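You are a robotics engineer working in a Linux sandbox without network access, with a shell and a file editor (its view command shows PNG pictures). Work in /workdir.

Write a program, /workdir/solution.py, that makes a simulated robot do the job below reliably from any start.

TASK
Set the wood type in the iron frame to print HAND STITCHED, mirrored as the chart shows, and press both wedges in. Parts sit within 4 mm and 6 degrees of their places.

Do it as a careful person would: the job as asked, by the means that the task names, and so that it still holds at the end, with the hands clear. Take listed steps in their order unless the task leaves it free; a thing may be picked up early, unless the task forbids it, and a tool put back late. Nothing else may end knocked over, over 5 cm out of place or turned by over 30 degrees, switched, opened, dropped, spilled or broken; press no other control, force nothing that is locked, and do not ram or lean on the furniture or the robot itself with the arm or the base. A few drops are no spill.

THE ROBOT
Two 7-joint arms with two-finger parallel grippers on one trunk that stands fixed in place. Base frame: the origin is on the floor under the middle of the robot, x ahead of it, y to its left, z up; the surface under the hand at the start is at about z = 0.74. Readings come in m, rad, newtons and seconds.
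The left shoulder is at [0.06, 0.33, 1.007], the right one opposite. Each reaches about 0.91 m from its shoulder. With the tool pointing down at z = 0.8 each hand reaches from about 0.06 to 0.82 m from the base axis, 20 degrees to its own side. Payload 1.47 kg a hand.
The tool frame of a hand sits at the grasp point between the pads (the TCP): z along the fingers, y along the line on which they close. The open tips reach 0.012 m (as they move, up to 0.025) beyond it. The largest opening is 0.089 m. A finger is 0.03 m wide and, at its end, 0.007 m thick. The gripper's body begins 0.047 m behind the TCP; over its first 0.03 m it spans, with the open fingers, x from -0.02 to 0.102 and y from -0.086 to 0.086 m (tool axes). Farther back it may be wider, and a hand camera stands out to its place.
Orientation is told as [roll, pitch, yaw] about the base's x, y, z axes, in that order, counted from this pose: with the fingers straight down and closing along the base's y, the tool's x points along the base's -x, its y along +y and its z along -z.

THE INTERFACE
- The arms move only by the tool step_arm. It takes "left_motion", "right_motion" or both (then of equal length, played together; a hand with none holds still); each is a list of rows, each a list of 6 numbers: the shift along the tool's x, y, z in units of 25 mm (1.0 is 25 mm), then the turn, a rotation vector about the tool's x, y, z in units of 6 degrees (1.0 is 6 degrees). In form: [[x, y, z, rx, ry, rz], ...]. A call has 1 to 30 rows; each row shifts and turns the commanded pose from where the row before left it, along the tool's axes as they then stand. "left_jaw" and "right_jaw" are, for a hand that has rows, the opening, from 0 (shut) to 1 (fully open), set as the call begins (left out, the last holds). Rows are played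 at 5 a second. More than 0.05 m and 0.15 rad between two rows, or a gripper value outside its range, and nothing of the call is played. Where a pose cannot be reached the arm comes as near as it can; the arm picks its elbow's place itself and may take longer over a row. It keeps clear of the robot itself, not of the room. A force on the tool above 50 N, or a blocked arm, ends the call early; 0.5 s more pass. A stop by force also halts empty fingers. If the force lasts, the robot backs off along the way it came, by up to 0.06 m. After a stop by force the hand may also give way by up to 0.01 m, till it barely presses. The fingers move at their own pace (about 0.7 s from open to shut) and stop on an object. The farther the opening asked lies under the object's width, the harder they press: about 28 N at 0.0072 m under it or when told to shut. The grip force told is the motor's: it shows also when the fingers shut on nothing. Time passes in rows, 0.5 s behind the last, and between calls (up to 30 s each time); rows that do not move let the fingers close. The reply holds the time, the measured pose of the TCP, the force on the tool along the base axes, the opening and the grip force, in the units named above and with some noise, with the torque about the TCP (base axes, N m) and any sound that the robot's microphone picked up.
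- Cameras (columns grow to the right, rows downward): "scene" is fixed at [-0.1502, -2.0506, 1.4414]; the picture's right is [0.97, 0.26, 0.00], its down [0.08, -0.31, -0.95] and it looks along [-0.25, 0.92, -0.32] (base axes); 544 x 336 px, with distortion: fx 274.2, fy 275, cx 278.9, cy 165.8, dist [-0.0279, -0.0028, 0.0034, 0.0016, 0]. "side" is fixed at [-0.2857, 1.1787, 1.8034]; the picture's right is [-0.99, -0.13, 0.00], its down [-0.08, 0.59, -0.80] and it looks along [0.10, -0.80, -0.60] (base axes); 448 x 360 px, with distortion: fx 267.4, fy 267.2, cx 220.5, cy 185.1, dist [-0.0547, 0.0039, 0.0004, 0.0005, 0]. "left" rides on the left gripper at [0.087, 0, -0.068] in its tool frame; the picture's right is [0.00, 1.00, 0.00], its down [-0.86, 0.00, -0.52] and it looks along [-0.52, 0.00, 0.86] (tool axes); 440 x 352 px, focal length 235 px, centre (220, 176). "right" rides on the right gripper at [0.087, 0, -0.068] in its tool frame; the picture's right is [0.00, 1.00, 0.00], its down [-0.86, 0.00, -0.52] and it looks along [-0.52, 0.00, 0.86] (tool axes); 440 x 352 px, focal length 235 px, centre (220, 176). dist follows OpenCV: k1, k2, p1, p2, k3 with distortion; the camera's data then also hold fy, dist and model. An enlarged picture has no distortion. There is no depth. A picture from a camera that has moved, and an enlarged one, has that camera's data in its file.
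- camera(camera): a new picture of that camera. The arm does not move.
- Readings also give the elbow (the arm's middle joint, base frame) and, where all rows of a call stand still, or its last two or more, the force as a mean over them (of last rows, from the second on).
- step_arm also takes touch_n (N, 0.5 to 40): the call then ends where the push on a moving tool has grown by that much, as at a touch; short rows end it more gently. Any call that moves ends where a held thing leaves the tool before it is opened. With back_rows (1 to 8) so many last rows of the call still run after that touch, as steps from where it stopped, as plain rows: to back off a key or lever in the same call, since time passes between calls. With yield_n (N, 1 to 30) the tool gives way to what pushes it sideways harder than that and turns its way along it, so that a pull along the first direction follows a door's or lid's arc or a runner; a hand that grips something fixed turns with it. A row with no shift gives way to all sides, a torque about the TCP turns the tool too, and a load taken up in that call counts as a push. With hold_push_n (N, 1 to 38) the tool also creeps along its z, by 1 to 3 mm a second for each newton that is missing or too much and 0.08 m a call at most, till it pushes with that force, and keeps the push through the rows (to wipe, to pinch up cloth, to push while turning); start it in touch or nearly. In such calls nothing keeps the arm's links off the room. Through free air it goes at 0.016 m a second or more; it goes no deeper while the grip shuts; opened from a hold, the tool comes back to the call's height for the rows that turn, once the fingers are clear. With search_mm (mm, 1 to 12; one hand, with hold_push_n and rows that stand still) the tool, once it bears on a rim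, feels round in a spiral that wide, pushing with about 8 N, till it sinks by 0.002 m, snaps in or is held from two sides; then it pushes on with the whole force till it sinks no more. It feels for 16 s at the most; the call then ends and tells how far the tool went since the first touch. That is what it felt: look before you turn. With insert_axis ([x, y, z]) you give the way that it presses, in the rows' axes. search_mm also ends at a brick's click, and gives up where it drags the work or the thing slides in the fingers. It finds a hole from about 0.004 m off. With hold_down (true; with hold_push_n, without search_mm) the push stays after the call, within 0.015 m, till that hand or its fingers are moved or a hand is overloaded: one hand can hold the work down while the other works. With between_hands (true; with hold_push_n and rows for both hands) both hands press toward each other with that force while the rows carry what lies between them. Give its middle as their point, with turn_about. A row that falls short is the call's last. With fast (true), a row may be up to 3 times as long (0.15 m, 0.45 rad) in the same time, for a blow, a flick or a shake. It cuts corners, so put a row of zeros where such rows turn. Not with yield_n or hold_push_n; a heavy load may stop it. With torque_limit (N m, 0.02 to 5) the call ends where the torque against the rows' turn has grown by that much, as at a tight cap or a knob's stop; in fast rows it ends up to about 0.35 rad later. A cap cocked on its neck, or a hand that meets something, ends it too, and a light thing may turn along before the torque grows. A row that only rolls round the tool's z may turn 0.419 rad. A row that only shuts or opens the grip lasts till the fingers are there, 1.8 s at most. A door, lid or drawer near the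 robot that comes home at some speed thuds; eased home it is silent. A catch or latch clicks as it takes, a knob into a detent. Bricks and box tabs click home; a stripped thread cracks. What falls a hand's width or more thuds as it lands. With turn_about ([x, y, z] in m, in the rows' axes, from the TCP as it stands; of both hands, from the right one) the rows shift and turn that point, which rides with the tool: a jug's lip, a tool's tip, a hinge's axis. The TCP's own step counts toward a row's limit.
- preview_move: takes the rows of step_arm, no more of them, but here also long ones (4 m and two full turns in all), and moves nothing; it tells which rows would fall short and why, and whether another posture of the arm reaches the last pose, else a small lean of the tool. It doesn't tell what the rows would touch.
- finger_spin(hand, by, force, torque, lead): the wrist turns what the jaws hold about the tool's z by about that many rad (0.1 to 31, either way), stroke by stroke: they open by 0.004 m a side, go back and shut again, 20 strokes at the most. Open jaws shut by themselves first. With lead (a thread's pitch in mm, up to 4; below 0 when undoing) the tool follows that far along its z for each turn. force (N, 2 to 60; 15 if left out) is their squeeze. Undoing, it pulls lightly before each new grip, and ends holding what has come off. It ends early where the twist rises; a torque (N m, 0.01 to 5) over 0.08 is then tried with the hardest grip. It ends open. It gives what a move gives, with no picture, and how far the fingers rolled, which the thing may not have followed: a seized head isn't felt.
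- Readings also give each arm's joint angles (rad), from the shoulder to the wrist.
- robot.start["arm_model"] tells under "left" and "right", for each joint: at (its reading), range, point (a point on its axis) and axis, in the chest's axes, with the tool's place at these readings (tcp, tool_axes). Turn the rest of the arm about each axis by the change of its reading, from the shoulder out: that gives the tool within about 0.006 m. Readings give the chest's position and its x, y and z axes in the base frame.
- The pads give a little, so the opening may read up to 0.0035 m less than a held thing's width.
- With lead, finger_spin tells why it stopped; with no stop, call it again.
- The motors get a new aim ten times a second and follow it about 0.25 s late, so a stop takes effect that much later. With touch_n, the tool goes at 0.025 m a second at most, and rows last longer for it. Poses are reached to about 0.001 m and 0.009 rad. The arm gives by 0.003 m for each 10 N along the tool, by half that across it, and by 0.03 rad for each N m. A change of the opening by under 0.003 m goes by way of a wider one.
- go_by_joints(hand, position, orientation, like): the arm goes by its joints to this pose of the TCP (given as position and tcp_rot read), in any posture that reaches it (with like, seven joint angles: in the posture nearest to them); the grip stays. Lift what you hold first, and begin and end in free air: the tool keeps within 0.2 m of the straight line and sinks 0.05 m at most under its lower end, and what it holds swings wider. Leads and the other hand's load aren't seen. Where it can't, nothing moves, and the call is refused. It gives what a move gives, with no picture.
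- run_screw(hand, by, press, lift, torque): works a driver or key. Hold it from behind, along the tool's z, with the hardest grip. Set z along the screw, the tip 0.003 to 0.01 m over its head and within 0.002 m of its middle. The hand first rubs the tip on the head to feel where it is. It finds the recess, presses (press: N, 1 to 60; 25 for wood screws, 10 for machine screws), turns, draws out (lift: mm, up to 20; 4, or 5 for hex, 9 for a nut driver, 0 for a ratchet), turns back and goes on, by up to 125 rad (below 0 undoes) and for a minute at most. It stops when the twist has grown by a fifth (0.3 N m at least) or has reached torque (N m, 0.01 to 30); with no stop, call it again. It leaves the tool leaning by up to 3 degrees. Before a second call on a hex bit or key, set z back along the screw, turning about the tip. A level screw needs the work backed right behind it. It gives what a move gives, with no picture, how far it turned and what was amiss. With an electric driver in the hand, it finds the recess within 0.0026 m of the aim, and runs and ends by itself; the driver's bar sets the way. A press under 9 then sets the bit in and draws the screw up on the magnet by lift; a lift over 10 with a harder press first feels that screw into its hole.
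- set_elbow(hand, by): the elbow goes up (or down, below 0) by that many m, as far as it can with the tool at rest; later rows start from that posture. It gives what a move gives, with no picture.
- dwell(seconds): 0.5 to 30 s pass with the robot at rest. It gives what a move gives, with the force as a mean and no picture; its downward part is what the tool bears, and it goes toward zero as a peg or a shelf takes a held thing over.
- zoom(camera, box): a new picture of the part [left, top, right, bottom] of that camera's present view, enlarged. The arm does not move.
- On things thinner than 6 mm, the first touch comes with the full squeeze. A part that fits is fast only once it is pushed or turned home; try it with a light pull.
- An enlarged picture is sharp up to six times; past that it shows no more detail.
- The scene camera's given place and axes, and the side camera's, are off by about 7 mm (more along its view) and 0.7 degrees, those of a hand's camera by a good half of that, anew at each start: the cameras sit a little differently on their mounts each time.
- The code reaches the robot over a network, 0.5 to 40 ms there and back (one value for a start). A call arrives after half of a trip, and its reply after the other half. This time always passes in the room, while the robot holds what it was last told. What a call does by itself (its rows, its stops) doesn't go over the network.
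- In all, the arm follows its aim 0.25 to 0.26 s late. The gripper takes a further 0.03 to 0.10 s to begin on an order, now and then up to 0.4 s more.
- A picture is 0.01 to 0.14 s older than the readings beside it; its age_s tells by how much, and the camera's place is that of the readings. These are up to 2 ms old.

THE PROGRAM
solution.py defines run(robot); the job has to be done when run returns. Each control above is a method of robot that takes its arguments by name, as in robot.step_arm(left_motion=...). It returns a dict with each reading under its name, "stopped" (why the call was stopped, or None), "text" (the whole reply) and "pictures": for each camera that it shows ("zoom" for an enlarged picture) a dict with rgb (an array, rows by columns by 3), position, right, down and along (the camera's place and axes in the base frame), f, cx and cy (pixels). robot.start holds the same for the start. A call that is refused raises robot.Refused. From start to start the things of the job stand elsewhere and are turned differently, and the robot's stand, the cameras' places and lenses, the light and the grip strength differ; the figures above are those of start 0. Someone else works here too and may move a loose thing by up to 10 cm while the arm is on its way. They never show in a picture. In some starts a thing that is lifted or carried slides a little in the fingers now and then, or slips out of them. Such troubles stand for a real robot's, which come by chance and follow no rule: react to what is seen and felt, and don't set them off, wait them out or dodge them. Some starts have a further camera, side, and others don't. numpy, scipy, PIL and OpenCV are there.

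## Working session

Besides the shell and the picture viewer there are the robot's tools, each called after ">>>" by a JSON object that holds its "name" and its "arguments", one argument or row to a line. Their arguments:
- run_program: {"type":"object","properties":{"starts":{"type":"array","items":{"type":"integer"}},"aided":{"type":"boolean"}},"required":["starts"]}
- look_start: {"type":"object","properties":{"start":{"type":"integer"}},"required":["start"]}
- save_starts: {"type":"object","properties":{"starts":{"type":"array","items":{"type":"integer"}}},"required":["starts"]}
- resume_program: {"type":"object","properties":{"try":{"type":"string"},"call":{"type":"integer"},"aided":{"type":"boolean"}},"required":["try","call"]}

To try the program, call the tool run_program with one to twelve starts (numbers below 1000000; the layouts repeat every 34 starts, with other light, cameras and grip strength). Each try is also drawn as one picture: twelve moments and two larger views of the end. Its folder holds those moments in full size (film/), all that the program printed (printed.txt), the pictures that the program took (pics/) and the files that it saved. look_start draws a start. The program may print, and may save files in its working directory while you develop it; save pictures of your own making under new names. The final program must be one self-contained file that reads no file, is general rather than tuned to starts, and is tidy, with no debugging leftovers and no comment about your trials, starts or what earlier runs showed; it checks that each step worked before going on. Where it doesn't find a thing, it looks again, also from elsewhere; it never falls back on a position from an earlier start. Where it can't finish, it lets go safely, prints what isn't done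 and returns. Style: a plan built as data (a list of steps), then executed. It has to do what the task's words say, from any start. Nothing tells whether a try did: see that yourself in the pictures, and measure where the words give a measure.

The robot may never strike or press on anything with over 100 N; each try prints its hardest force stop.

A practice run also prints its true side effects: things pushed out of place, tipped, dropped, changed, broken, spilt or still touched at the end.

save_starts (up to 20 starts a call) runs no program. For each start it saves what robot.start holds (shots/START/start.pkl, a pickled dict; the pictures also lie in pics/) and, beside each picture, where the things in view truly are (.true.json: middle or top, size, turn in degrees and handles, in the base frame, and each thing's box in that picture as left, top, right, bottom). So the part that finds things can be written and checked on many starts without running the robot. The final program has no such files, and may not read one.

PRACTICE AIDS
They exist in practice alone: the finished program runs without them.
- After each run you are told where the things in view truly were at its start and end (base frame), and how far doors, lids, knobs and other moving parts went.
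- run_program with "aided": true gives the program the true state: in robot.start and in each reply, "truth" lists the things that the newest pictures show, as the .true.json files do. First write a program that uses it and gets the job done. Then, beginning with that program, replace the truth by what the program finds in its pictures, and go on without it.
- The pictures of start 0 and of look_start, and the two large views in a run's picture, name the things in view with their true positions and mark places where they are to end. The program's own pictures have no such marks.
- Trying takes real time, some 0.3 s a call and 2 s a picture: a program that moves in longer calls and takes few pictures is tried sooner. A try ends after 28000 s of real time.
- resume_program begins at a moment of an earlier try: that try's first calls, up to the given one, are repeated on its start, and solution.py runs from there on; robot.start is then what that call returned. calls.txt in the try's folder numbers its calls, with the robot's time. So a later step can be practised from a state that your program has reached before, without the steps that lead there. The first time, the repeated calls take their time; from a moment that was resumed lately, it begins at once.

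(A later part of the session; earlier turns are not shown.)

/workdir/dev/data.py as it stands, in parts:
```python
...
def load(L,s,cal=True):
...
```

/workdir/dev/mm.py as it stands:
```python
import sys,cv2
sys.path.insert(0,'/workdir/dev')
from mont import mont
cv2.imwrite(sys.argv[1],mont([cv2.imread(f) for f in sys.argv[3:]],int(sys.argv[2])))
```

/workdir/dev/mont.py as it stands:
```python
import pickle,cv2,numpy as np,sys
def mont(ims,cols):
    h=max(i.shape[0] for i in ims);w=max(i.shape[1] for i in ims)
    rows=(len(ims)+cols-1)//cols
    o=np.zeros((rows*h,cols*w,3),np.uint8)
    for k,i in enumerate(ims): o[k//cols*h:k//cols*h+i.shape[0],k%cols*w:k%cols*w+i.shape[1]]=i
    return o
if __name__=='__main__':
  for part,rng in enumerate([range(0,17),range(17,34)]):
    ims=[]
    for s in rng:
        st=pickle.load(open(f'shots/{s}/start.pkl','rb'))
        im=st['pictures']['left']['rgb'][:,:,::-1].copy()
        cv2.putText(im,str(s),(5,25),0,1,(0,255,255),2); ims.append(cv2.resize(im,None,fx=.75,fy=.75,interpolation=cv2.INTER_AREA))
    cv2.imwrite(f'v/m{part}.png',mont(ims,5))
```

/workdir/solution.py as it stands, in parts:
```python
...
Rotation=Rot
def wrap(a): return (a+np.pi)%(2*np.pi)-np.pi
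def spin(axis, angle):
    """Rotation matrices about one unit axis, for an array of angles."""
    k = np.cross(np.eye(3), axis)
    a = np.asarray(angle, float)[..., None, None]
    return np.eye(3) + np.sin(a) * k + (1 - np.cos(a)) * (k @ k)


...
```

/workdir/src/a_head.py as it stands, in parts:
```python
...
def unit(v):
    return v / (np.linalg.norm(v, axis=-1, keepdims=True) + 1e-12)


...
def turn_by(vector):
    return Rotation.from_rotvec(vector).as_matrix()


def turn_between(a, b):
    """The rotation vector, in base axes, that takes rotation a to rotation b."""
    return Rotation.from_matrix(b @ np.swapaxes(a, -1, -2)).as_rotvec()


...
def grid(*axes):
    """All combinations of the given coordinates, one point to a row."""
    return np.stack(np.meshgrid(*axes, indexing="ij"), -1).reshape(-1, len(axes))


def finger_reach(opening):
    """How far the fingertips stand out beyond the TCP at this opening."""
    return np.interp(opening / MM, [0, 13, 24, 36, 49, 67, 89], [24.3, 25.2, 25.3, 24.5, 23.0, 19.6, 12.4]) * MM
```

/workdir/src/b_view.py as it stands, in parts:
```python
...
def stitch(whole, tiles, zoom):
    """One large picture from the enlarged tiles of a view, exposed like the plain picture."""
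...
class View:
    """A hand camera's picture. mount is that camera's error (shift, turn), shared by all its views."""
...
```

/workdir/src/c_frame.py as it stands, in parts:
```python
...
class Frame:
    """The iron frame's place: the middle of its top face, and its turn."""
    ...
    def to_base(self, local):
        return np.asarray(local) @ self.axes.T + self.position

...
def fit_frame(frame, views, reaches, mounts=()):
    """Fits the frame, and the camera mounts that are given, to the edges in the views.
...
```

View /workdir/v/a.png

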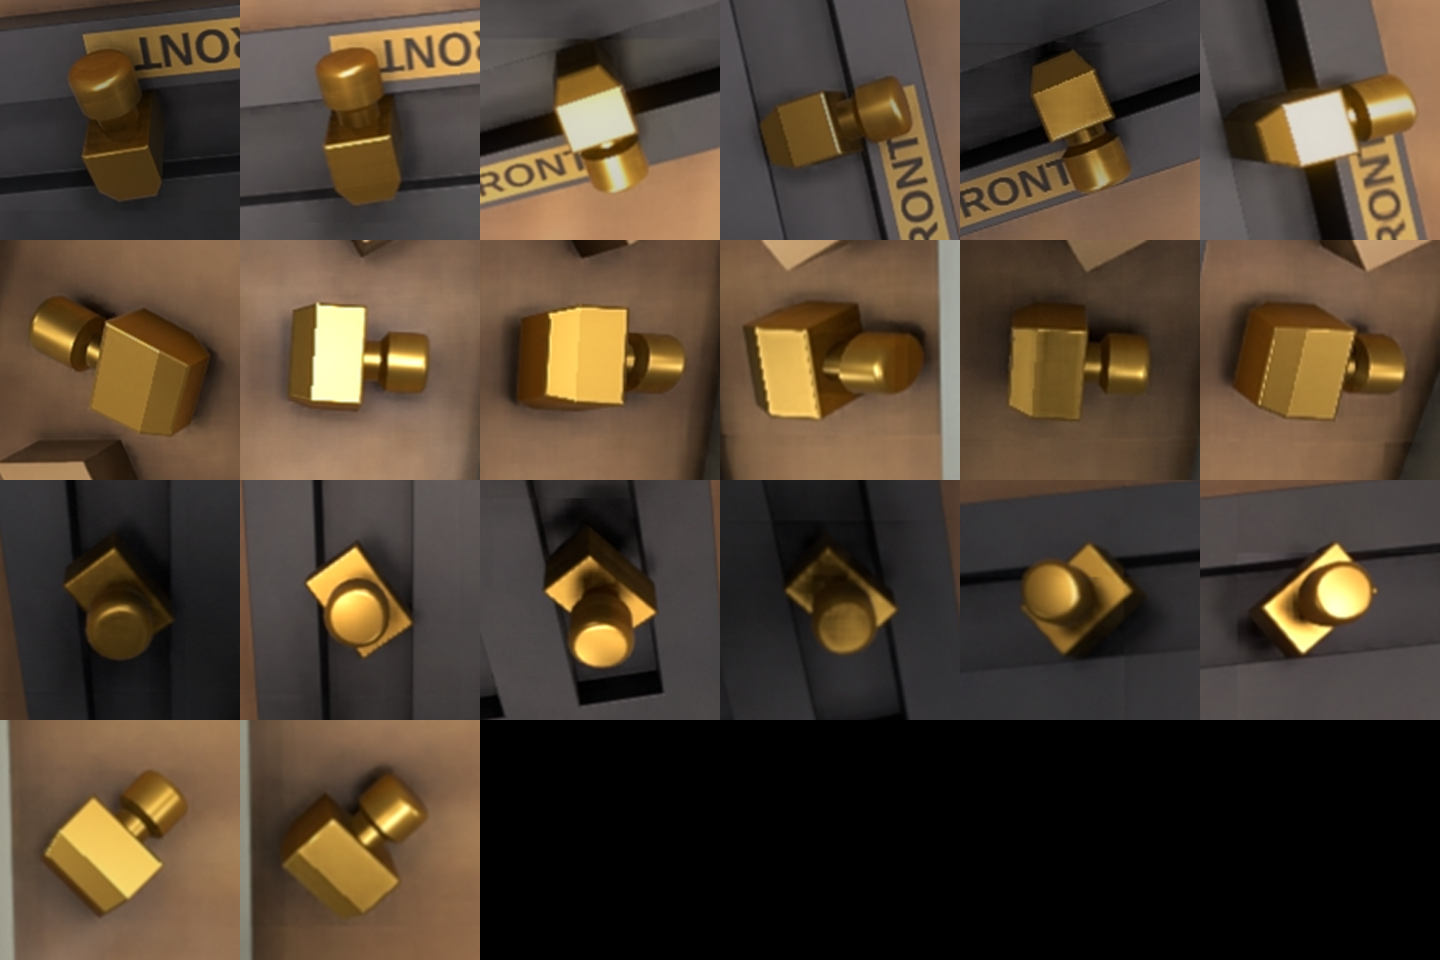

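```bash
cd /workdir && cat > src/f_hand.py <<'E'
# ---------------------------------------------------------------- the arms

class Arm:
    """One arm's joints: the forward model, and postures with the elbow up for many poses at once."""

    def __init__(self, start, name):
        model = start["arm_model"][name]
        chest = np.array(start["chest position"])
        self.side = 1 if name == "left" else -1
        self.at = np.array(model["at"])
        self.limits = np.array(model["range"])
        self.points = np.array(model["point"]) + chest
        self.axes = unit(np.array(model["axis"]))
        self.tcp = np.array(model["tcp"]) + chest
        self.tool = Rotation.from_matrix(np.array(model["tool_axes"]).T).as_matrix()
        self.shoulder = self.points[0]

    def forward(self, joints):
        """The tool's positions and axes, and each joint's points and axes."""
        turn, shift = np.tile(np.eye(3), (len(joints), 1, 1)), np.zeros((len(joints), 3))
        points, axes = [], []
        for i in range(7):
            points.append(turn @ self.points[i] + shift)
            axes.append(turn @ self.axes[i])
            turn = turn @ spin(self.axes[i], joints[:, i] - self.at[i])
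            shift = points[-1] - turn @ self.points[i]
        return turn @ self.tcp + shift, turn @ self.tool, np.stack(points, 1), np.stack(axes, 1)

    def solve(self, positions, tools, swivel=0.0, seed=None):
        """Joint angles for the poses, and their least distance from a limit (below 0: out of reach)."""
        if seed is None:
            away = positions - 0.2 * tools[:, :, 2] - self.shoulder
            joints = np.tile([0.0, 0.3, swivel, 1.4, 0.0, 1.1, 0.0], (len(positions), 1))
            joints[:, 0] = -self.side * np.arctan2(away[:, 1], away[:, 0]) - swivel
            _, now, _, axes = self.forward(joints)
            x_now, x_aim = now[:, :, 0], tools[:, :, 0]
            joints[:, 6] = np.arctan2((np.cross(x_now, x_aim) * axes[:, 6]).sum(1), (x_now * x_aim).sum(1))
        else:
            joints = seed.copy()
        free = np.array([1, 1, 0.05, 1, 1, 1, 1])
        for _ in range(25):
            position, tool, points, axes = self.forward(joints)
            miss = np.concatenate([positions - position, 0.2 * turn_between(tool, tools)], 1)
            slopes = np.concatenate([np.cross(axes, position[:, None] - points), 0.2 * axes], 2) * free[:, None]
            gram = slopes.transpose(0, 2, 1) @ slopes + 1e-4 * np.eye(6)
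            step = (slopes @ np.linalg.solve(gram, miss[..., None]))[..., 0] * free
            joints += step * np.minimum(1, 0.4 / (np.abs(step).max(1, keepdims=True) + 1e-9))
        if seed is None:
            joints[:, 6] = wrap(joints[:, 6])
        room = np.minimum(joints - self.limits[:, 0], self.limits[:, 1] - joints).min(1)
        return joints, np.where(np.linalg.norm(miss, axis=1) < MM, room, -1.0)


class Hand:
    """One hand with its camera: moves, readings and pictures."""

    def __init__(self, robot, name):
        self.robot = robot
        self.name = name
        self.arm = Arm(robot.start, name)
        self.mount = np.zeros(9)
        self.reply = robot.start

    def reading(self, name):
        return np.array(self.reply[f"{self.name}_{name}"])

    @property
    def pose(self):
        return (self.reading("position") + self.mount[6:],
                Rotation.from_euler("xyz", self.reading("tcp_rot")).as_matrix() @ TOOL_DOWN)

    @property
    def opening(self):
        return float(self.reading("grip_width"))

    def play(self, rows, opening=None, **options):
        if opening is not None:
            options[self.name + "_jaw"] = float(np.clip(opening / FULL_OPENING, 0, 1))
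        options[self.name + "_motion"] = np.asarray(rows, float).tolist()
        self.reply = self.robot.step_arm(**options)
        return self.reply["stopped"]

    def rest(self, rows=1, opening=None, **options):
        return self.play(np.zeros((rows, 6)), opening, **options)

    def glide(self, position, tool=None, pace=0.04, **options):
        """Moves the tool along a straight line, pace metres a row. Returns why it stopped early, or None."""
        start, axes = self.pose
        turn = turn_between(axes, axes if tool is None else tool) @ axes
        count = int(np.clip(max(np.linalg.norm(position - start) / pace, np.linalg.norm(turn) / 0.13) + 1, 1, 29))
        rows = np.zeros((count + 1, 6))
        for i in range(count):
            rows[i, :3] = (position - start) @ axes @ turn_by(turn * i / count) / count / 0.025
            rows[i, 3:] = turn / count / np.radians(6)
        return self.play(rows, **options)

    def swing(self, position, tool, joints):
        """Goes by the joints, through free air."""
        self.reply = self.robot.go_by_joints(
            hand=self.name, position=(position - self.mount[6:]).tolist(), like=joints.tolist(),
            orientation=Rotation.from_matrix(tool @ TOOL_DOWN).as_euler("xyz").tolist())
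        return self.reply["stopped"]

    def enlarged(self, corner, zoom):
        box = np.concatenate([corner, corner + PICTURE / zoom])
        return self.robot.zoom(camera=self.name, box=box.tolist())["pictures"]["zoom"]

    def wide_view(self, zoom):
        """The camera's whole field, put together from enlarged tiles."""
        whole = self.robot.camera(camera=self.name)["pictures"][self.name]
        tiles = [self.enlarged(corner * PICTURE / zoom, zoom) for corner in grid(range(zoom), range(zoom))]
        return View(stitch(whole, tiles, zoom), self.mount, self.opening)

    def close_view(self, point, span):
        """An enlarged picture of a field that is span metres high, round the point."""
        position, tool = self.pose
        local = ((point - position) @ tool - CAMERA_AT) @ CAMERA_AXES
        local = (local - self.mount[:3]) @ turn_by(self.mount[3:6])
        focal = self.robot.start["pictures"][self.name]["f"]
        zoom = np.clip(PICTURE[1] * local[2] / focal / span, 1.05, 6)
        corner = local[:2] / local[2] * focal + PICTURE / 2 * (1 - 1 / zoom)
        return View(self.enlarged(np.clip(corner, 0, PICTURE * (1 - 1 / zoom)), zoom), self.mount, self.opening)


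E
cat > dev/p1.py <<'E'
import pickle
def run(robot):
    np.set_printoptions(precision=2,suppress=True,linewidth=170)
    log=open('log.txt','w')
    def P(*a): print(*a,file=log,flush=True)
    H={n:Hand(robot,n) for n in('left','right')}
    truth={}
    def note(r):
        for t in r.get('truth',[]): truth[(t['name'],tuple(np.round(t['centre'],2)))]=t
    note(robot.start)
    def ik(h,p,R):
        for sw in (0,-.5,.5):
            q,room=h.arm.solve(np.array(p)[None],R[None],sw)
            if room[0]>0.1: return q[0]
    def go(h,p,R):
        q=ik(h,p,R)
        if q is None: P('no ik',h.name,p); return False
        h.swing(np.array(p),R,q); h.rest(); return True
    def look_pose(target,dist,az,el):
        R=spin(Z,az)@spin(Y,CAMERA_LEAN-el)@TOOL_DOWN
        return np.array(target)-R@CAMERA_AXES[:,2]*dist-R@CAMERA_AT,R
    park=lambda h: go(h,np.array([0.36,h.arm.side*0.48,1.02]),spin(Z,np.pi)@TOOL_DOWN)
    fr=[t for t in truth.values() if 'frame' in t['name']][0]; F=Frame(*fr['centre'][:2],np.radians(fr['yaw']))
    park(H['right']); views=[]
    for h in H.values():
        sg=h.arm.side
        go(h,*look_pose([.55,sg*.3,1.1],0,np.pi,0)); note(robot.camera(camera=h.name))
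        for az,el,d in [(1.2,.5,.2),(2.2,.2,.22),(3.14,.6,.24),(4.5,.55,.18)]:
            if go(h,*look_pose(F.position,d,sg*az,el)): views.append(h.wide_view(2)); note(robot.camera(camera=h.name))
        if sg>0: park(h)
    F,share=fit_frame(F,views,np.array([12,12,8,5,3,2,1.2,1.2])*MM,[h.mount for h in H.values()])
    P(F.values,share,[h.mount*1e3 for h in H.values()])
    cur=H['right']; n=[0]; used=[]
    def snap(h,pt,span,name):
        v=h.close_view(pt,span); n[0]+=1
        pickle.dump(dict(rgb=v.rgb,f=v.f,centre=v.centre,position=v.position,axes=v.axes,tool=h.pose,opening=h.opening,frame=F.values),open(f'{n[0]:02d}_{name}.pkl','wb'))
        cv2.imwrite(f'{n[0]:02d}_{name}.png',v.rgb[:,:,::-1])
    W=dict(H=21,A=20,N=20,D=19,sprig=58,wedge=16,S=17,T=18,I=12,C=18,E=16)
    for row in ROWS:
      edge=CHANNEL_HALF[0]
      for nm in FORME[row]:
        key={'sprig':'sprig block','wedge':'brass wedge'}.get(nm,f'letter {nm.lower()} block')
        t=[t for t in truth.values() if t['name']==key and all(np.linalg.norm(np.array(t['centre'])-u)>.01 for u in used)][0]
        c=np.array(t['centre']); used.append(c); Ro=spin(Z,np.radians(t['yaw'])); w=W[nm]*MM; ht=t['size'][2]
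        c[2]=t['foot_top_z'][0]+ht/2
        h=H['left'] if c[1]>0 else H['right']
        if h is not cur: park(cur); cur=h
        goal=F.to_base([edge-w/2,ROW_Y[row],-CHANNEL_DEPTH+ht/2])
        tipz=(12.5*MM-ht/2)
        off=np.array([min(0,w/2-16*MM),0,tipz+finger_reach(.024)])
        for a in (0,np.pi):
            G=spin(Z,a)@TOOL_DOWN
            if all(ik(h,p+R@off+dz*Z,R@G) is not None for p,R in((c,Ro),(goal,F.axes)) for dz in(0,.09)): break
        else: P('no grasp',nm); return
        p,R=c+Ro@off,Ro@G
        go(h,p+.09*Z,R); h.glide(p+.03*Z,R,opening=.034); s=h.glide(p,R,pace=.006,touch_n=6)
        P(nm,h.name,'a',a,'at pick',s,(h.pose[0]-p)*1e3); h.rest(3,0.0); P('  grip',h.opening,h.reading('gripper_force'),h.reading('wrist_force'))
        h.glide(p+.09*Z,R); snap(h,h.pose[0]-Ro@off,.06,nm+'_held')
        p,R=goal+F.axes@off,F.axes@G; gap=0 if nm=='wedge' else 3*MM; p=p-F.axes[:,0]*gap
        go(h,p+.09*Z,R); h.glide(p+.018*Z,R); P('  hover',F.axes.T@(h.pose[0]-p)*1e3,turn_between(R,h.pose[1])*1e3)
        h.glide(p+.018*Z,R); P('  hover',F.axes.T@(h.pose[0]-p)*1e3,turn_between(R,h.pose[1])*1e3,h.opening)
        snap(h,goal,.09,nm+'_hover')
        s=h.glide(p-2*MM*Z,R,pace=.002,touch_n=3); P('  down',s,F.axes.T@(h.pose[0]-p)*1e3,F.axes.T@h.reading('wrist_force'))
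        h.rest(2); P('  rest',F.axes.T@(h.pose[0]-p)*1e3,F.axes.T@h.reading('wrist_force'))
        if nm!='wedge':
            s=h.glide(h.pose[0]+.7*MM*Z+F.axes[:,0]*0,R); 
            s=h.glide(h.pose[0]+F.axes[:,0]*7*MM,R,pace=.001,touch_n=3); P('  slide',s,F.axes.T@(h.pose[0]-p)*1e3-[3,0,0],F.axes.T@h.reading('wrist_force'))
            h.rest(2); P('  rest',F.axes.T@(h.pose[0]-p)*1e3-[3,0,0],F.axes.T@h.reading('wrist_force'))
        else: P(h.reply['text'])
        h.rest(3,.031); P('  open',h.opening,F.axes.T@(h.pose[0]-p)*1e3,F.axes.T@h.reading('wrist_force')); h.glide(p+.05*Z,R); snap(h,goal,.09,nm+'_after')
        if nm=='wedge':
            top=goal+Z*(ht/2+finger_reach(0))
            h.glide(top+.04*Z,R,opening=0); h.glide(top+.012*Z,R); s=h.glide(top-.002*Z,R,pace=.001,touch_n=2); P('  knob',s,F.axes.T@(h.pose[0]-top)*1e3)
            for f in (3,6,10,15,20,25,30,36):
                s=h.rest(5,hold_push_n=f); P('  push',f,s,F.axes.T@(h.pose[0]-top)*1e3,h.reading('wrist_force'),[l for l in h.reply['text'].split('\n') if 'ound' in l or 'click' in l])
            P(h.reply['text'])
            h.glide(top+.05*Z,R,opening=FULL_OPENING); snap(h,goal,.09,'pressed')
        h.glide(p+.09*Z,R)
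        edge-=w
    h.rest(1,FULL_OPENING)
    for az,el in((np.pi,.9),(np.pi,0.),(4.4,.9)):
        if go(h,*look_pose(F.position,.2,h.arm.side*az,el)): 
            v=h.wide_view(3); n[0]+=1; cv2.imwrite(f'{n[0]:02d}_end.png',v.rgb[:,:,::-1])
    park(h)
ROWS=['back','front']
E
cat src/*.py dev/p1.py > solution.py; python -c "import solution"
```

```text
(no output)
```

>>> {"name": "run_program", "arguments": {
  "starts": [7],
  "aided": true
}}

```text
start 7: the program ran to its end; ended at 504 s after 460 calls; force stops 0; side effects: none; picture: runs/009_start7/film.png
truly, at the start (base frame, m): iron type frame middle [0.605, 0.03, 0.748], turned -90.0 degrees; letter h block middle [0.43, 0.124, 0.752], turned 179.0 degrees; letter a block middle [0.695, 0.087, 0.752], turned -28.0 degrees; letter n block middle [0.711, -0.053, 0.752], turned 95.0 degrees; letter d block middle [0.684, 0.39, 0.768], turned 159.0 degrees; sprig block middle [0.683, -0.274, 0.768], turned -110.0 degrees; letter s block middle [0.462, -0.228, 0.768], turned -46.0 degrees; letter t block middle [0.545, -0.089, 0.752], turned 8.0 degrees; letter i block middle [0.54, 0.138, 0.752], turned -34.0 degrees; letter t block middle [0.463, -0.422, 0.752], turned 89.0 degrees; letter c block middle [0.486, 0.076, 0.752], turned -92.0 degrees; letter h block middle [0.435, -0.035, 0.752], turned -132.0 degrees; letter e block middle [0.705, 0.454, 0.752], turned 153.0 degrees; letter d block middle [0.48, 0.008, 0.752], turned -132.0 degrees; brass wedge middle [0.527, 0.04, 0.757], turned -143.0 degrees; brass wedge middle [0.631, -0.279, 0.773], turned 61.0 degrees
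truly, at the end (base frame, m): iron type frame middle [0.605, 0.03, 0.748], turned -90.0 degrees; letter a block middle [0.629, -0.017, 0.759], turned -90.0 degrees; letter n block middle [0.629, 0.003, 0.759], turned -90.0 degrees; sprig block middle [0.629, 0.061, 0.759], turned -90.0 degrees; letter s block middle [0.581, -0.039, 0.759], turned -90.0 degrees; letter t block middle [0.581, -0.022, 0.759], turned -90.0 degrees; letter i block middle [0.581, -0.008, 0.759], turned -90.0 degrees; letter c block middle [0.581, 0.025, 0.759], turned -90.0 degrees; letter h block middle [0.581, 0.044, 0.759], turned -90.0 degrees; letter d block middle [0.58, 0.08, 0.763], turned -90.0 degrees; brass wedge middle [0.629, 0.1, 0.764], turned -89.0 degrees; brass wedge middle [0.581, 0.1, 0.764], turned -90.0 degrees; letter k block middle [0.505, 0.223, 0.768], turned -89.0 degrees; wood type board middle [0.578, 0.294, 0.75], turned -89.0 degrees; wedge parts board middle [0.583, -0.275, 0.75], turned -84.0 degrees; letter r block middle [0.675, -0.335, 0.768], turned -84.0 degrees
```

```bash
cd /workdir && cut -c1-260 runs/009_start7/log.txt | awk 'NR<=10 || /^wedge/,/^S /' | head -90; grep -E "down|slide" runs/009_start7/log.txt | cut -c1-170 | tail -20; ls runs/009_start7 | head -80 | tr '\n' ' '
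```

```text
[ 0.61  0.03 -1.58] 0.9277188328912467 [array([-3.92, -0.85, -4.19, -5.34, -7.68,  2.44, -0.24, -0.73,  0.77]), array([-2.87,  0.51, 10.49,  1.77,  5.57,  6.5 ,  0.16,  0.73,  1.19])]
H left a 0 at pick None [ 0.56  0.26 -0.33]
  grip 0.0239 27.7 [-0.1 -0.1  0.1]
  hover [ 0.22 -0.6  18.27] [-3.01 -1.98 -1.69]
  hover [-0.38  0.1  18.07] [ 5.   -2.01  7.3 ] 0.0239
  down stopped in row 7 (left hand): the force on the tool changed by as much as was asked; the commanded pose now lies on the row's line, as far along as the tool got [0.12 0.5  8.87] [-1.    0.19  1.3 ]
  rest [0.11 0.6  8.97] [-0.4 -0.6  0.2]
  slide stopped in row 8 (left hand): the force on the tool changed by as much as was asked; the commanded pose now lies on the row's line, as far along as the tool got [0.51 0.72 9.67] [-0.2 -0.6 -0.2]
  rest [0.21 0.72 9.37] [ 0.5  0.  -1.2]
  open 0.0308 [3.21 0.72 9.27] [ 0.  -0.3  0.9]
A left a 0 at pick None [-0.15  1.75  0.37]
  grip 0.0237 27.4 [0.1 1.  0. ]
  hover [ 0.32  0.49 17.57] [ 2.   -0.01  2.3 ]
  hover [ 0.02  0.49 18.27] [ 2.   -0.02 -7.7 ] 0.0237
  down stopped in row 12 (left hand): the force on the tool changed by as much as was asked; the commanded pose now lies on the row's line, as far along as the tool got [-0.18 -0.01  0.47] [-0.19 -1.1   0.4 ]
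  rest [-0.08  0.09  0.47] [ 0.7 -0.2  0.6]
  slide stopped in row 8 (left hand): the force on the tool changed by as much as was asked; the commanded pose now lies on the row's line, as far along as the tool got [0.52 0.31 1.57] [-0.6 -0.7  0.8]
  rest [0.52 0.31 1.57] [-0.2 -0.1  0. ]
  open 0.0308 [4.22 0.01 1.77] [-0.01  1.2  -0.4 ]
N right a 0 at pick None [0.43 0.3  1.29]
  grip 0.024 28.1 [-0.3  0.4  0.5]
  hover [-0.44  0.08 18.49] [-0.01 -2.   -1.7 ]
  hover [ 0.96 -0.32 16.79] [0.02 5.   3.3 ] 0.024
  down stopped in row 10 (right hand): the force on the tool changed by as much as was asked; the commanded pose now lies on the row's line, as far along as the tool got [-0.14 -0.12  1.19] [0.2 0.6 1. ]
  rest [-0.14 -0.12  1.19] [-0.3  0.3  0.5]
  slide stopped in row 7 (right hand): the force on the tool changed by as much as was asked; the commanded pose now lies on the row's line, as far along as the tool got [-1.04 -0.31  2.79] [-0.8  0.2 -0.1]
  rest [-1.14 -0.41  1.79] [-0.1  0.1 -0.4]
  open 0.0305 [ 1.86 -0.41  1.89] [ 0.4  0.4 -0.2]
D left a 0 at pick None [0.39 0.1  1.07]
  grip 0.0239 27.3 [-0.1  0.3  0.5]
  hover [ 0.32 -0.73 17.37] [ 2.   -0.01  0.3 ]
  hover [ 0.32  0.37 17.67] [-7.    0.04  0.3 ] 0.0239
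  down stopped in row 6 (left hand): the force on the tool changed by as much as was asked; the commanded pose now lies on the row's line, as far along as the tool got [ 0.01  0.77 10.47] [ 0.2 -0.4 -1. ]
  rest [ 0.01  0.67 10.37] [-0.1 -0.4  0.3]
  slide stopped in row 9 (left hand): the force on the tool changed by as much as was asked; the commanded pose now lies on the row's line, as far along as the tool got [ 1.71  1.09 11.07] [-0.6  0.2 -0.6]
  rest [ 1.61  1.09 11.07] [-0.7 -0.1 -0.6]
  open 0.0309 [ 4.61  1.09 11.07] [0.1 0.  0.4]
sprig right a 0 at pick None [-1.54  0.23 -0.31]
  grip 0.024 27.7 [ 0.3  0.1 -0.1]
  hover [-0.44 -0.81 17.79] [-2.01 -1.99 -1.69]
  hover [ 0.06 -0.41 17.99] [3.01 3.99 5.31] 0.024
  down stopped in row 11 (right hand): the force on the tool changed by as much as was asked; the commanded pose now lies on the row's line, as far along as the tool got [-0.04  0.09 -0.21] [ 0.9 -0.4 -0.3]
  rest [-0.04  0.09 -0.21] [ 0.7 -0.3  0.8]
  slide stopped in row 7 (right hand): the force on the tool changed by as much as was asked; the commanded pose now lies on the row's line, as far along as the tool got [ 0.56 -0.49  0.69] [-2.5  -0.01 -0.3 ]
  rest [ 0.56 -0.49  0.79] [-1.    0.49 -1.3 ]
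  open 0.0307 [4.46 0.02 0.79] [-0.4 -0.2  0. ]
wedge left a 0 at pick None [ 1.67 -1.55  3.77]
  grip 0.0148 28.0 [-0.4 -1.   8. ]
  hover [-0.09  1.36 17.07] [0.01 4.   5.3 ]
  hover [-0.38 -0.94 18.47] [ 0.03  4.   -2.7 ] 0.0148
  down stopped in row 8 (left hand): the force on the tool changed by as much as was asked; the commanded pose now lies on the row's line, as far along as the tool got [-0.78 -0.75  7.67] [-2.1   0.49 -0.3 ]
  rest [-0.58 -0.64  7.67] [-2.6   0.19  0.4 ]
time: 200.4
left_position: [0.6291, 0.1079, 0.7917]
left_tcp_rot: [0.002, 0.005, -1.579]
left_wrist_force: [0.2, 2.6, 0.4]
left_mean force: [-0.17, 2.17, 0.2]
left_ft_torque: [0.1, 0.02, -0.02]
left_grip_width: 0.0148
left_gripper_force: 28.1
left_joint angles: [0.389, 0.677, -0.019, 1.604, 0.009, 0.862, 1.932]
left_elbow: [0.2718, 0.2466, 1.2023]
right_position: [0.3596, -0.4805, 1.019]
right_tcp_rot: [0.0, 0.001, -3.138]
right_wrist_force: [0.3, -0.9, 0.6]
right_mean force: [0.2, -0.06, -0.04]
right_ft_torque: [-0.01, 0.0, 0.03]
right_grip_width: 0.0307
right_gripper_force: 0.0
right_joint angles: [-0.469, -0.489, 0.002, 2.353, 0.002, 1.276, -0.471]
right_elbow: [-0.0222, -0.29, 1.292]
left joints allow a turn about the tool's z of: [5.585, -1.571]
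chest position: [0.0, -0.0001, 1.0069]
chest axes: [[1.0, 0.0, 0.0], [0.0, 1.0, 0.0], [0.0, 0.0, 1.0]]
  open 0.0309 [ 0.22 -1.04  7.57] [-1.09 -1.31  0.2 ]
  knob stopped in row 12 (left hand): the force on the tool changed by as much as was asked; the commanded pose now lies on the row's line, as far along as the tool got [0.02 0.   2.07]
  push 3 None [0.01 0.3  0.77] [-1.   0.1  3.9] []
  push 6 None [0.11 0.3  0.67] [-3.2  1.8  7.7] []
  push 10 None [0.21 0.4  0.67] [-4.7  0.5 10.7] []
  push 15 None [0.41 0.41 0.67] [-6.5  3.3 16.6] []
  push 20 None [0.51 0.41 0.67] [-8.7  4.7 20.7] []
  push 25 None [0.51 0.51 0.67] [-11.9   5.4  25.8] []
  push 30 None [0.51 0.51 0.57] [-15.3   6.3  30.4] []
  push 36 None [0.51 0.61 0.57] [-18.2   7.2  36.3] []
time: 219.7
left_position: [0.6303, 0.0988, 0.8051]
left_tcp_rot: [0.005, -0.002, -1.576]
left_wrist_force: [-18.2, 7.2, 36.3]
left_mean force: [-17.54, 7.65, 35.35]
left_ft_torque: [0.28, 0.45, 0.06]
  down stopped in row 11 (right hand): the force on the tool changed by as much as was asked; the commanded pose now lies on the row's line, as far along as the tool got 
  slide stopped in row 7 (right hand): the force on the tool changed by as much as was asked; the commanded pose now lies on the row's line, as far along as the tool got 
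  down stopped in row 8 (left hand): the force on the tool changed by as much as was asked; the commanded pose now lies on the row's line, as far along as the tool got [-
  down stopped in row 12 (right hand): the force on the tool changed by as much as was asked; the commanded pose now lies on the row's line, as far along as the tool got 
  slide stopped in row 7 (right hand): the force on the tool changed by as much as was asked; the commanded pose now lies on the row's line, as far along as the tool got 
  down stopped in row 9 (right hand): the force on the tool changed by as much as was asked; the commanded pose now lies on the row's line, as far along as the tool got [
  slide stopped in row 8 (right hand): the force on the tool changed by as much as was asked; the commanded pose now lies on the row's line, as far along as the tool got 
  down stopped in row 11 (left hand): the force on the tool changed by as much as was asked; the commanded pose now lies on the row's line, as far along as the tool got [
  slide None [2.48 0.34 0.07] [-2.29 -1.51  1.6 ]
  down stopped in row 12 (right hand): the force on the tool changed by as much as was asked; the commanded pose now lies on the row's line, as far along as the tool got 
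  slide stopped in row 9 (right hand): the force on the tool changed by as much as was asked; the commanded pose now lies on the row's line, as far along as the tool got 
  down stopped in row 7 (left hand): the force on the tool changed by as much as was asked; the commanded pose now lies on the row's line, as far along as the tool got [-
  slide None [ 3.38 -0.02 10.17] [-1.5  -0.11 -0.8 ]
  down stopped in row 12 (right hand): the force on the tool changed by as much as was asked; the commanded pose now lies on the row's line, as far along as the tool got 
  slide None [ 2.72 -0.32  1.69] [-3.1   0.18  0.4 ]
  down stopped in row 6 (left hand): the force on the tool changed by as much as was asked; the commanded pose now lies on the row's line, as far along as the tool got [-
  slide stopped in row 4 (left hand): the force on the tool changed by as much as was asked; the commanded pose now lies on the row's line, as far along as the tool got [
  down stopped in row 7 (left hand): the force on the tool changed by as much as was asked; the commanded pose now lies on the row's line, as far along as the tool got [ 
  slide None [ 2.87  1.07 10.67] [-1.9  -0.11 -0.2 ]
  down stopped in row 10 (right hand): the force on the tool changed by as much as was asked; the commanded pose now lies on the row's line, as far along as the tool got 
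01_H_held.pkl 01_H_held.png 02_H_hover.pkl 02_H_hover.png 03_H_after.pkl 03_H_after.png 04_A_held.pkl 04_A_held.png 05_A_hover.pkl 05_A_hover.png 06_A_after.pkl 06_A_after.png 07_N_held.pkl 07_N_held.png 08_N_hover.pkl 08_N_hover.png 09_N_after.pkl 09_N_after.png 10_D_held.pkl 10_D_held.png 11_D_hover.pkl 11_D_hover.png 12_D_after.pkl 12_D_after.png 13_sprig_held.pkl 13_sprig_held.png 14_sprig_hover.pkl 14_sprig_hover.png 15_sprig_after.pkl 15_sprig_after.png 16_wedge_held.pkl 16_wedge_held.png 17_wedge_hover.pkl 17_wedge_hover.png 18_wedge_after.pkl 18_wedge_after.png 19_pressed.pkl 19_pressed.png 20_S_held.pkl 20_S_held.png 21_S_hover.pkl 21_S_hover.png 22_S_after.pkl 22_S_after.png 23_T_held.pkl 23_T_held.png 24_T_hover.pkl 24_T_hover.png 25_T_after.pkl 25_T_after.png 26_I_held.pkl 26_I_held.png 27_I_hover.pkl 27_I_hover.png 28_I_after.pkl 28_I_after.png 29_T_held.pkl 29_T_held.png 30_T_hover.pkl 30_T_hover.png 31_T_after.pkl 31_T_after.png 32_C_held.pkl 32_C_held.png 33_C_hover.pkl 33_C_hover.png 34_C_after.pkl 34_C_after.png 35_H_held.pkl 35_H_held.png 36_H_hover.pkl 36_H_hover.png 37_H_after.pkl 37_H_after.png 38_E_held.pkl 38_E_held.png 39_E_hover.pkl 39_E_hover.png 40_E_after.pkl 40_E_after.png 
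```

```bash
cd /workdir && sed -e 's/stopped in row \([0-9]*\).*tool got/TOUCH\1/' runs/009_start7/log.txt | grep -v -E "^(left|right|chest|time)" | awk '/^S /,0' | grep -v -E "hover|rest|grip" | cut -c1-150; grep -i -E "sound|click|heard" runs/009_start7/log.txt; cd runs/009_start7; python ../../dev/mm.py /workdir/v/a.png 4 01*.png 02*.png 03*.png 14*.png 16*.png 17*.png 18*.png 19*.png 26*.png 44*.png 45*.png 47*.png; ls *end*
```

```text
S right a 0 at pick None [0.97 0.13 0.29]
  down TOUCH12 [0.72 0.31 0.69] [-0.4  0.6  0.1]
  slide TOUCH7 [1.62 0.53 1.59] [-0.7  0.3 -0.3]
  open 0.031 [4.52 0.53 1.59] [ 0.3 -0.4 -0.3]
T right a 0 at pick TOUCH7 [0.69 1.1  4.89]
  down TOUCH9 [ 0.42 -0.09  5.69] [ 0.19  1.4  -0.4 ]
  slide TOUCH8 [ 1.32 -0.07  6.79] [-0.81  1.8   0.4 ]
  open 0.0307 [ 4.32 -0.07  6.89] [-0.3  0.9 -1.2]
I left a 0 at pick None [0.25 0.78 0.07]
  down TOUCH11 [-0.32  0.21  0.07] [-0.1  0.2  0. ]
  slide None [2.48 0.34 0.07] [-2.29 -1.51  1.6 ]
  open 0.0308 [6.38 0.34 0.07] [0.2 0.1 0.2]
T right a 0 at pick None [0.18 0.03 0.29]
  down TOUCH12 [-0.08  0.04 -0.01] [-0.01  1.1   1.8 ]
  slide TOUCH9 [ 0.82 -0.44  0.89] [-0.8 -0.  -0.9]
  open 0.031 [ 4.32 -0.33  1.09] [-0.5  0.2  0.1]
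C left a 0 at pick None [-1.59 -0.23 -0.63]
  down TOUCH7 [-0.62  0.04  9.47] [-0.1  0.3  0.5]
  slide None [ 3.38 -0.02 10.17] [-1.5  -0.11 -0.8 ]
  open 0.0307 [ 6.48 -0.12 10.07] [-0.6 -0.3 -0.1]
H right a 0 at pick None [0.18 0.84 0.59]
  down TOUCH12 [0.22 0.15 0.69] [0.1 0.1 0.5]
  slide None [ 2.72 -0.32  1.69] [-3.1   0.18  0.4 ]
  open 0.0308 [ 7.22 -0.11  1.39] [0.8 0.3 0. ]
E left a 0 at pick None [ 0.63 -0.4   1.17]
  down TOUCH6 [-0.42  0.03  9.87] [-0.4  0.1 -0.4]
  slide TOUCH4 [-1.12  0.14 10.27] [-0.2  0.4  0.1]
  open 0.0308 [ 1.98  0.14 10.37] [-0.1  0.4  0.2]
D left a 0 at pick None [ 0.71 -0.16  0.57]
  down TOUCH7 [ 0.78  0.15 10.07] [-0.3 -0.6  0. ]
  slide None [ 2.87  1.07 10.67] [-1.9  -0.11 -0.2 ]
  open 0.031 [ 7.07  1.28 10.47] [-0.2  0.2  0.3]
wedge right a 0 at pick None [0.54 1.72 0.49]
  down TOUCH10 [ 0.42 -0.04  3.79] [ 0.3  0.6 -0.9]
  open 0.0312 [-0.48  0.05  4.19] [0.4 0.3 0.2]
  knob TOUCH11 [-0.38  0.1   2.49]
  push 3 None [-0.58  0.49  2.29] [-0.7 -0.4  3.2] []
  push 6 None [-0.58  0.09  1.19] [-1.8 -2.9  7.1] []
  push 10 None [-0.58  0.19  1.19] [-4.3 -3.4 11.2] []
  push 15 None [-0.48  0.39  1.19] [-6.5 -6.  14.6] []
  push 20 None [-0.68  0.59  1.19] [-7.8 -7.3 20.4] []
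  push 25 None [-0.58  0.59  1.19] [-10.  -10.8  26.5] []
  push 30 None [-0.28  0.7   1.19] [-12.9 -12.2  30.2] []
  push 36 None [-0.28  0.7   1.19] [-16.5 -14.1  35.9] []
no ik right [0.66 0.03 0.85]
48_end.png
49_end.png
```

View /workdir/v/a.png

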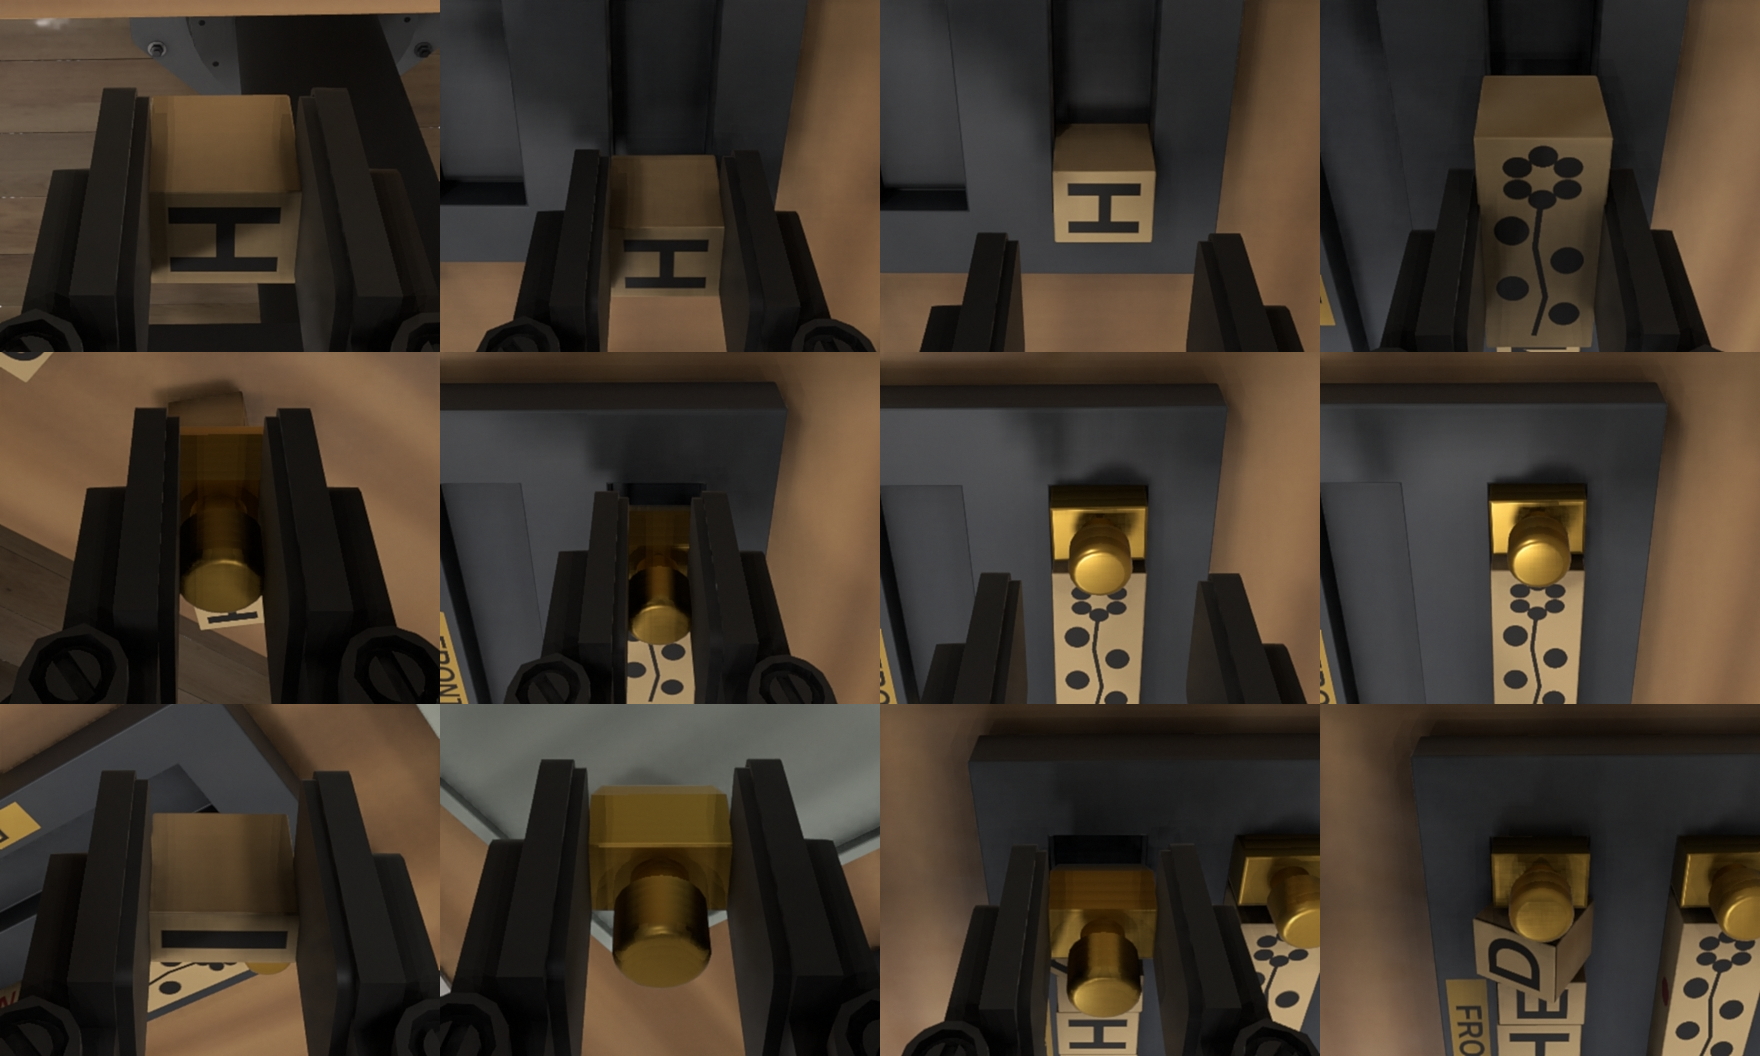

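```bash
cd /workdir && ls runs/009_start7 | grep -v -E "png|pkl"; grep -n -i -E "hold_push" runs/009_start7/calls.txt | cut -c1-200 | head -4; sed -n '186,204p' runs/009_start7/calls.txt | cut -c1-200; grep -c . runs/009_start7/calls.txt; grep -i -E "sound|click|thud" runs/009_start7/calls.txt | head
```

```text
calls.txt
film
log.txt
pics
printed.txt
solution.py
186 178.3 s zoom
187 179.4 s step_arm
188 182.4 s go_by_joints
189 183.9 s step_arm
190 186.7 s go_by_joints
191 187.4 s step_arm
192 188.5 s step_arm
193 190.4 s step_arm
194 191.7 s step_arm
195 193.0 s step_arm
196 193.0 s zoom
197 194.6 s go_by_joints
198 195.3 s step_arm
199 196.4 s step_arm
200 197.3 s step_arm
201 197.3 s zoom
202 199.4 s step_arm
203 200.4 s step_arm
204 201.7 s step_arm
460
```

```bash
cd /workdir && cat > dev/p2.py <<'E'
import pickle
def run(robot):
    np.set_printoptions(precision=2,suppress=True,linewidth=170)
    log=open('log.txt','w')
    def P(*a): print(*a,file=log,flush=True)
    P(list(robot.start.keys()))
    st=pickle.load(open('/workdir/shots/7/start.pkl','rb'))
    for k in ('arm_model','pictures'):
        if not robot.start.get(k): robot.start[k]=st[k]
    h=Hand(robot,'left'); h.mount[:]=np.array([-3.92,-0.85,-4.19,-5.34,-7.68,2.44,-0.24,-0.73,0.77])*MM
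    R=spin(Z,-np.pi/2)@TOOL_DOWN; c=np.array([0.629,0.100,0.781])
    def extra(): return [l for l in h.reply['text'].split('\n') if not l.startswith(('left','right','chest','time'))]
    def wz():
        return [(t['centre'],t['foot_top_z']) for t in robot.camera(camera='left').get('truth',[]) if 'wedge' in t['name']]
    def pull():
        p=c+Z*(.025-.008)
        h.glide(p+.03*Z,R,opening=.024); h.glide(p,R,pace=.01); h.rest(4,.008); P('grip',h.opening,h.reading('gripper_force'),h.reading('wrist_force'))
        z0=h.pose[0][2]
        for i in range(5):
            h.play([[0,0,-.04,0,0,0],[0]*6,[0]*6]); P('  pull %.1f'%((h.pose[0][2]-z0)*1e3),h.reading('mean force'),extra())
        P(wz())
        h.glide(h.pose[0]-.004*Z,R,pace=.001,touch_n=2); h.rest(3,.024); h.glide(p+.03*Z,R); P(wz())
    def press(F):
        top=c+Z*finger_reach(0)
        h.glide(top+.03*Z,R,opening=0); h.glide(top+.005*Z,R)
        for i in range(40):
            h.play([[0,0,.02,0,0,0],[0]*6,[0]*6]); f=h.reading('mean force'); P('  press %.1f'%((h.pose[0][2]-top[2])*1e3),f,extra())
            if f[2]>F: break
        h.glide(top+.03*Z,R); P(wz())
    P(wz()); pull(); press(30); pull()
E
cat src/*.py dev/p2.py > solution.py; python -c "import solution"
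```

```text
(no output)
```

>>> {"name": "resume_program", "arguments": {
  "try": "009_start7",
  "call": 205,
  "aided": true
}}

```text
start 7: the program ran to its end; ended at 277 s after 71 calls; force stops 0; side effects: none; picture: runs/010_start7/film.png
truly, at the start (base frame, m): iron type frame middle [0.605, 0.03, 0.748], turned -90.0 degrees; letter h block middle [0.43, 0.124, 0.752], turned 179.0 degrees; letter a block middle [0.695, 0.087, 0.752], turned -28.0 degrees; letter n block middle [0.711, -0.053, 0.752], turned 95.0 degrees; letter d block middle [0.684, 0.39, 0.768], turned 159.0 degrees; sprig block middle [0.683, -0.274, 0.768], turned -110.0 degrees; letter s block middle [0.462, -0.228, 0.768], turned -46.0 degrees; letter t block middle [0.545, -0.089, 0.752], turned 8.0 degrees; letter i block middle [0.54, 0.138, 0.752], turned -34.0 degrees; letter t block middle [0.463, -0.422, 0.752], turned 89.0 degrees; letter c block middle [0.486, 0.076, 0.752], turned -92.0 degrees; letter h block middle [0.435, -0.035, 0.752], turned -132.0 degrees; letter e block middle [0.705, 0.454, 0.752], turned 153.0 degrees; letter d block middle [0.48, 0.008, 0.752], turned -132.0 degrees; brass wedge middle [0.527, 0.04, 0.757], turned -143.0 degrees; brass wedge middle [0.631, -0.279, 0.773], turned 61.0 degrees
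truly, at the end (base frame, m): iron type frame middle [0.605, 0.03, 0.748], turned -90.0 degrees; letter h block middle [0.629, -0.037, 0.759], turned -90.0 degrees; letter a block middle [0.629, -0.017, 0.759], turned -90.0 degrees; letter n block middle [0.629, 0.003, 0.759], turned -90.0 degrees; letter d block middle [0.629, 0.023, 0.759], turned -90.0 degrees; sprig block middle [0.629, 0.061, 0.759], turned -90.0 degrees; letter s block middle [0.462, -0.228, 0.768], turned -46.0 degrees; letter t block middle [0.545, -0.089, 0.752], turned 8.0 degrees; letter i block middle [0.54, 0.138, 0.752], turned -34.0 degrees; letter t block middle [0.463, -0.422, 0.752], turned 89.0 degrees; letter c block middle [0.486, 0.076, 0.752], turned -92.0 degrees; letter h block middle [0.435, -0.035, 0.752], turned -132.0 degrees; letter e block middle [0.705, 0.454, 0.752], turned 153.0 degrees; letter d block middle [0.48, 0.008, 0.752], turned -132.0 degrees; brass wedge middle [0.629, 0.1, 0.765], turned -89.0 degrees; brass wedge middle [0.631, -0.279, 0.773], turned 61.0 degrees
```

```bash
cd /workdir && cut -c1-400 runs/010_start7/log.txt
```

```text
['stopped', 'text', 'time', 'left_position', 'left_tcp_rot', 'left_wrist_force', 'left_ft_torque', 'left_grip_width', 'left_gripper_force', 'left_joint angles', 'left_elbow', 'right_position', 'right_tcp_rot', 'right_wrist_force', 'right_ft_torque', 'right_grip_width', 'right_gripper_force', 'right_joint angles', 'right_elbow', "left joints allow a turn about the tool's z of", 'chest position', 'c
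[([0.629, 0.1, 0.765], [0.748, 0.782]), ([0.631, -0.279, 0.773], [0.756, 0.79])]
grip 0.015 16.8 [1.  0.3 0.1]
  pull 0.1 [0.03 0.11 0.07] []
  pull 1.4 [-0.07 -0.23 -0.54] []
  pull 2.2 [ 0.33  0.24 -0.78] []
  pull 3.9 [ 0.06  0.02 -0.56] []
  pull 4.6 [ 0.27  0.05 -1.06] []
[([0.629, 0.1, 0.77], [0.753, 0.787]), ([0.631, -0.279, 0.773], [0.756, 0.79])]
[([0.629, 0.1, 0.765], [0.748, 0.782]), ([0.631, -0.279, 0.773], [0.756, 0.79])]
  press 4.1 [ 0.29  0.07 -0.03] []
  press 4.1 [-0.18  0.17 -0.2 ] []
  press 2.8 [ 0.09 -0.23 -0.14] []
  press 2.9 [-0.06 -0.11 -0.13] []
  press 2.1 [0.15 0.14 0.6 ] []
  press 2.0 [ 0.   -0.39  1.5 ] []
  press 1.9 [-0.18 -0.17  1.85] []
  press 1.1 [-0.38  0.33  2.66] ['heard: snap']
  press 1.1 [-0.82  0.44  3.02] []
  press 1.1 [-0.25  0.01  3.05] []
  press 1.1 [-1.24  0.51  4.52] []
  press 1.1 [-0.98  0.53  4.38] []
  press 1.1 [-2.2  1.2  6. ] []
  press 1.1 [-2.18  0.96  6.33] []
  press 1.0 [-3.29  1.58  7.23] []
  press 1.0 [-2.88  1.69  7.55] []
  press 1.0 [-3.75  1.53  9.59] []
  press 1.0 [-3.52  1.42  9.17] []
  press 1.0 [-4.77  1.72 10.7 ] []
  press 1.0 [-2.94  1.35  9.9 ] []
  press 1.0 [-2.44  1.5   9.77] []
  press 1.0 [-3.46  1.7  11.46] []
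  press 1.0 [-4.33  2.23 13.42] []
  press 1.0 [-4.21  2.21 12.91] []
  press 1.0 [-7.27  2.9  15.42] []
  press 1.0 [-7.1   3.2  15.41] []
  press 1.0 [-6.15  2.88 16.25] []
  press 1.0 [-7.01  3.98 17.38] []
  press 1.0 [-7.26  3.4  18.24] []
  press 0.9 [-7.01  3.38 17.76] []
  press 0.9 [-7.86  4.01 19.24] []
  press 0.9 [-8.05  3.82 19.36] []
  press 0.9 [-8.92  4.42 21.29] []
  press 0.9 [-9.05  4.02 21.19] []
  press 0.9 [-9.79  4.41 22.54] []
  press 0.9 [-9.74  4.48 22.92] []
  press 0.9 [-10.51   5.06  24.29] []
  press 0.9 [-10.73   5.21  24.18] []
  press 0.9 [-11.89   5.42  25.58] []
  press 0.9 [-12.3    5.57  27.46] []
[([0.629, 0.1, 0.764], [0.747, 0.781]), ([0.631, -0.279, 0.773], [0.756, 0.79])]
grip 0.0145 17.0 [ 0.8 -0.9  0.5]
  pull 0.0 [ 1.16 -0.3  -1.91] []
  pull 0.0 [ 1.21 -0.69 -4.46] []
  pull 3.2 [-0.58  0.18 -0.67] ['heard: pop']
  pull 3.7 [-0.03 -0.08 -0.32] []
  pull 4.6 [-0.1  -0.14 -0.96] []
[([0.629, 0.1, 0.769], [0.751, 0.786]), ([0.631, -0.279, 0.773], [0.756, 0.79])]
[([0.629, 0.1, 0.765], [0.748, 0.782]), ([0.631, -0.279, 0.773], [0.756, 0.79])]
```

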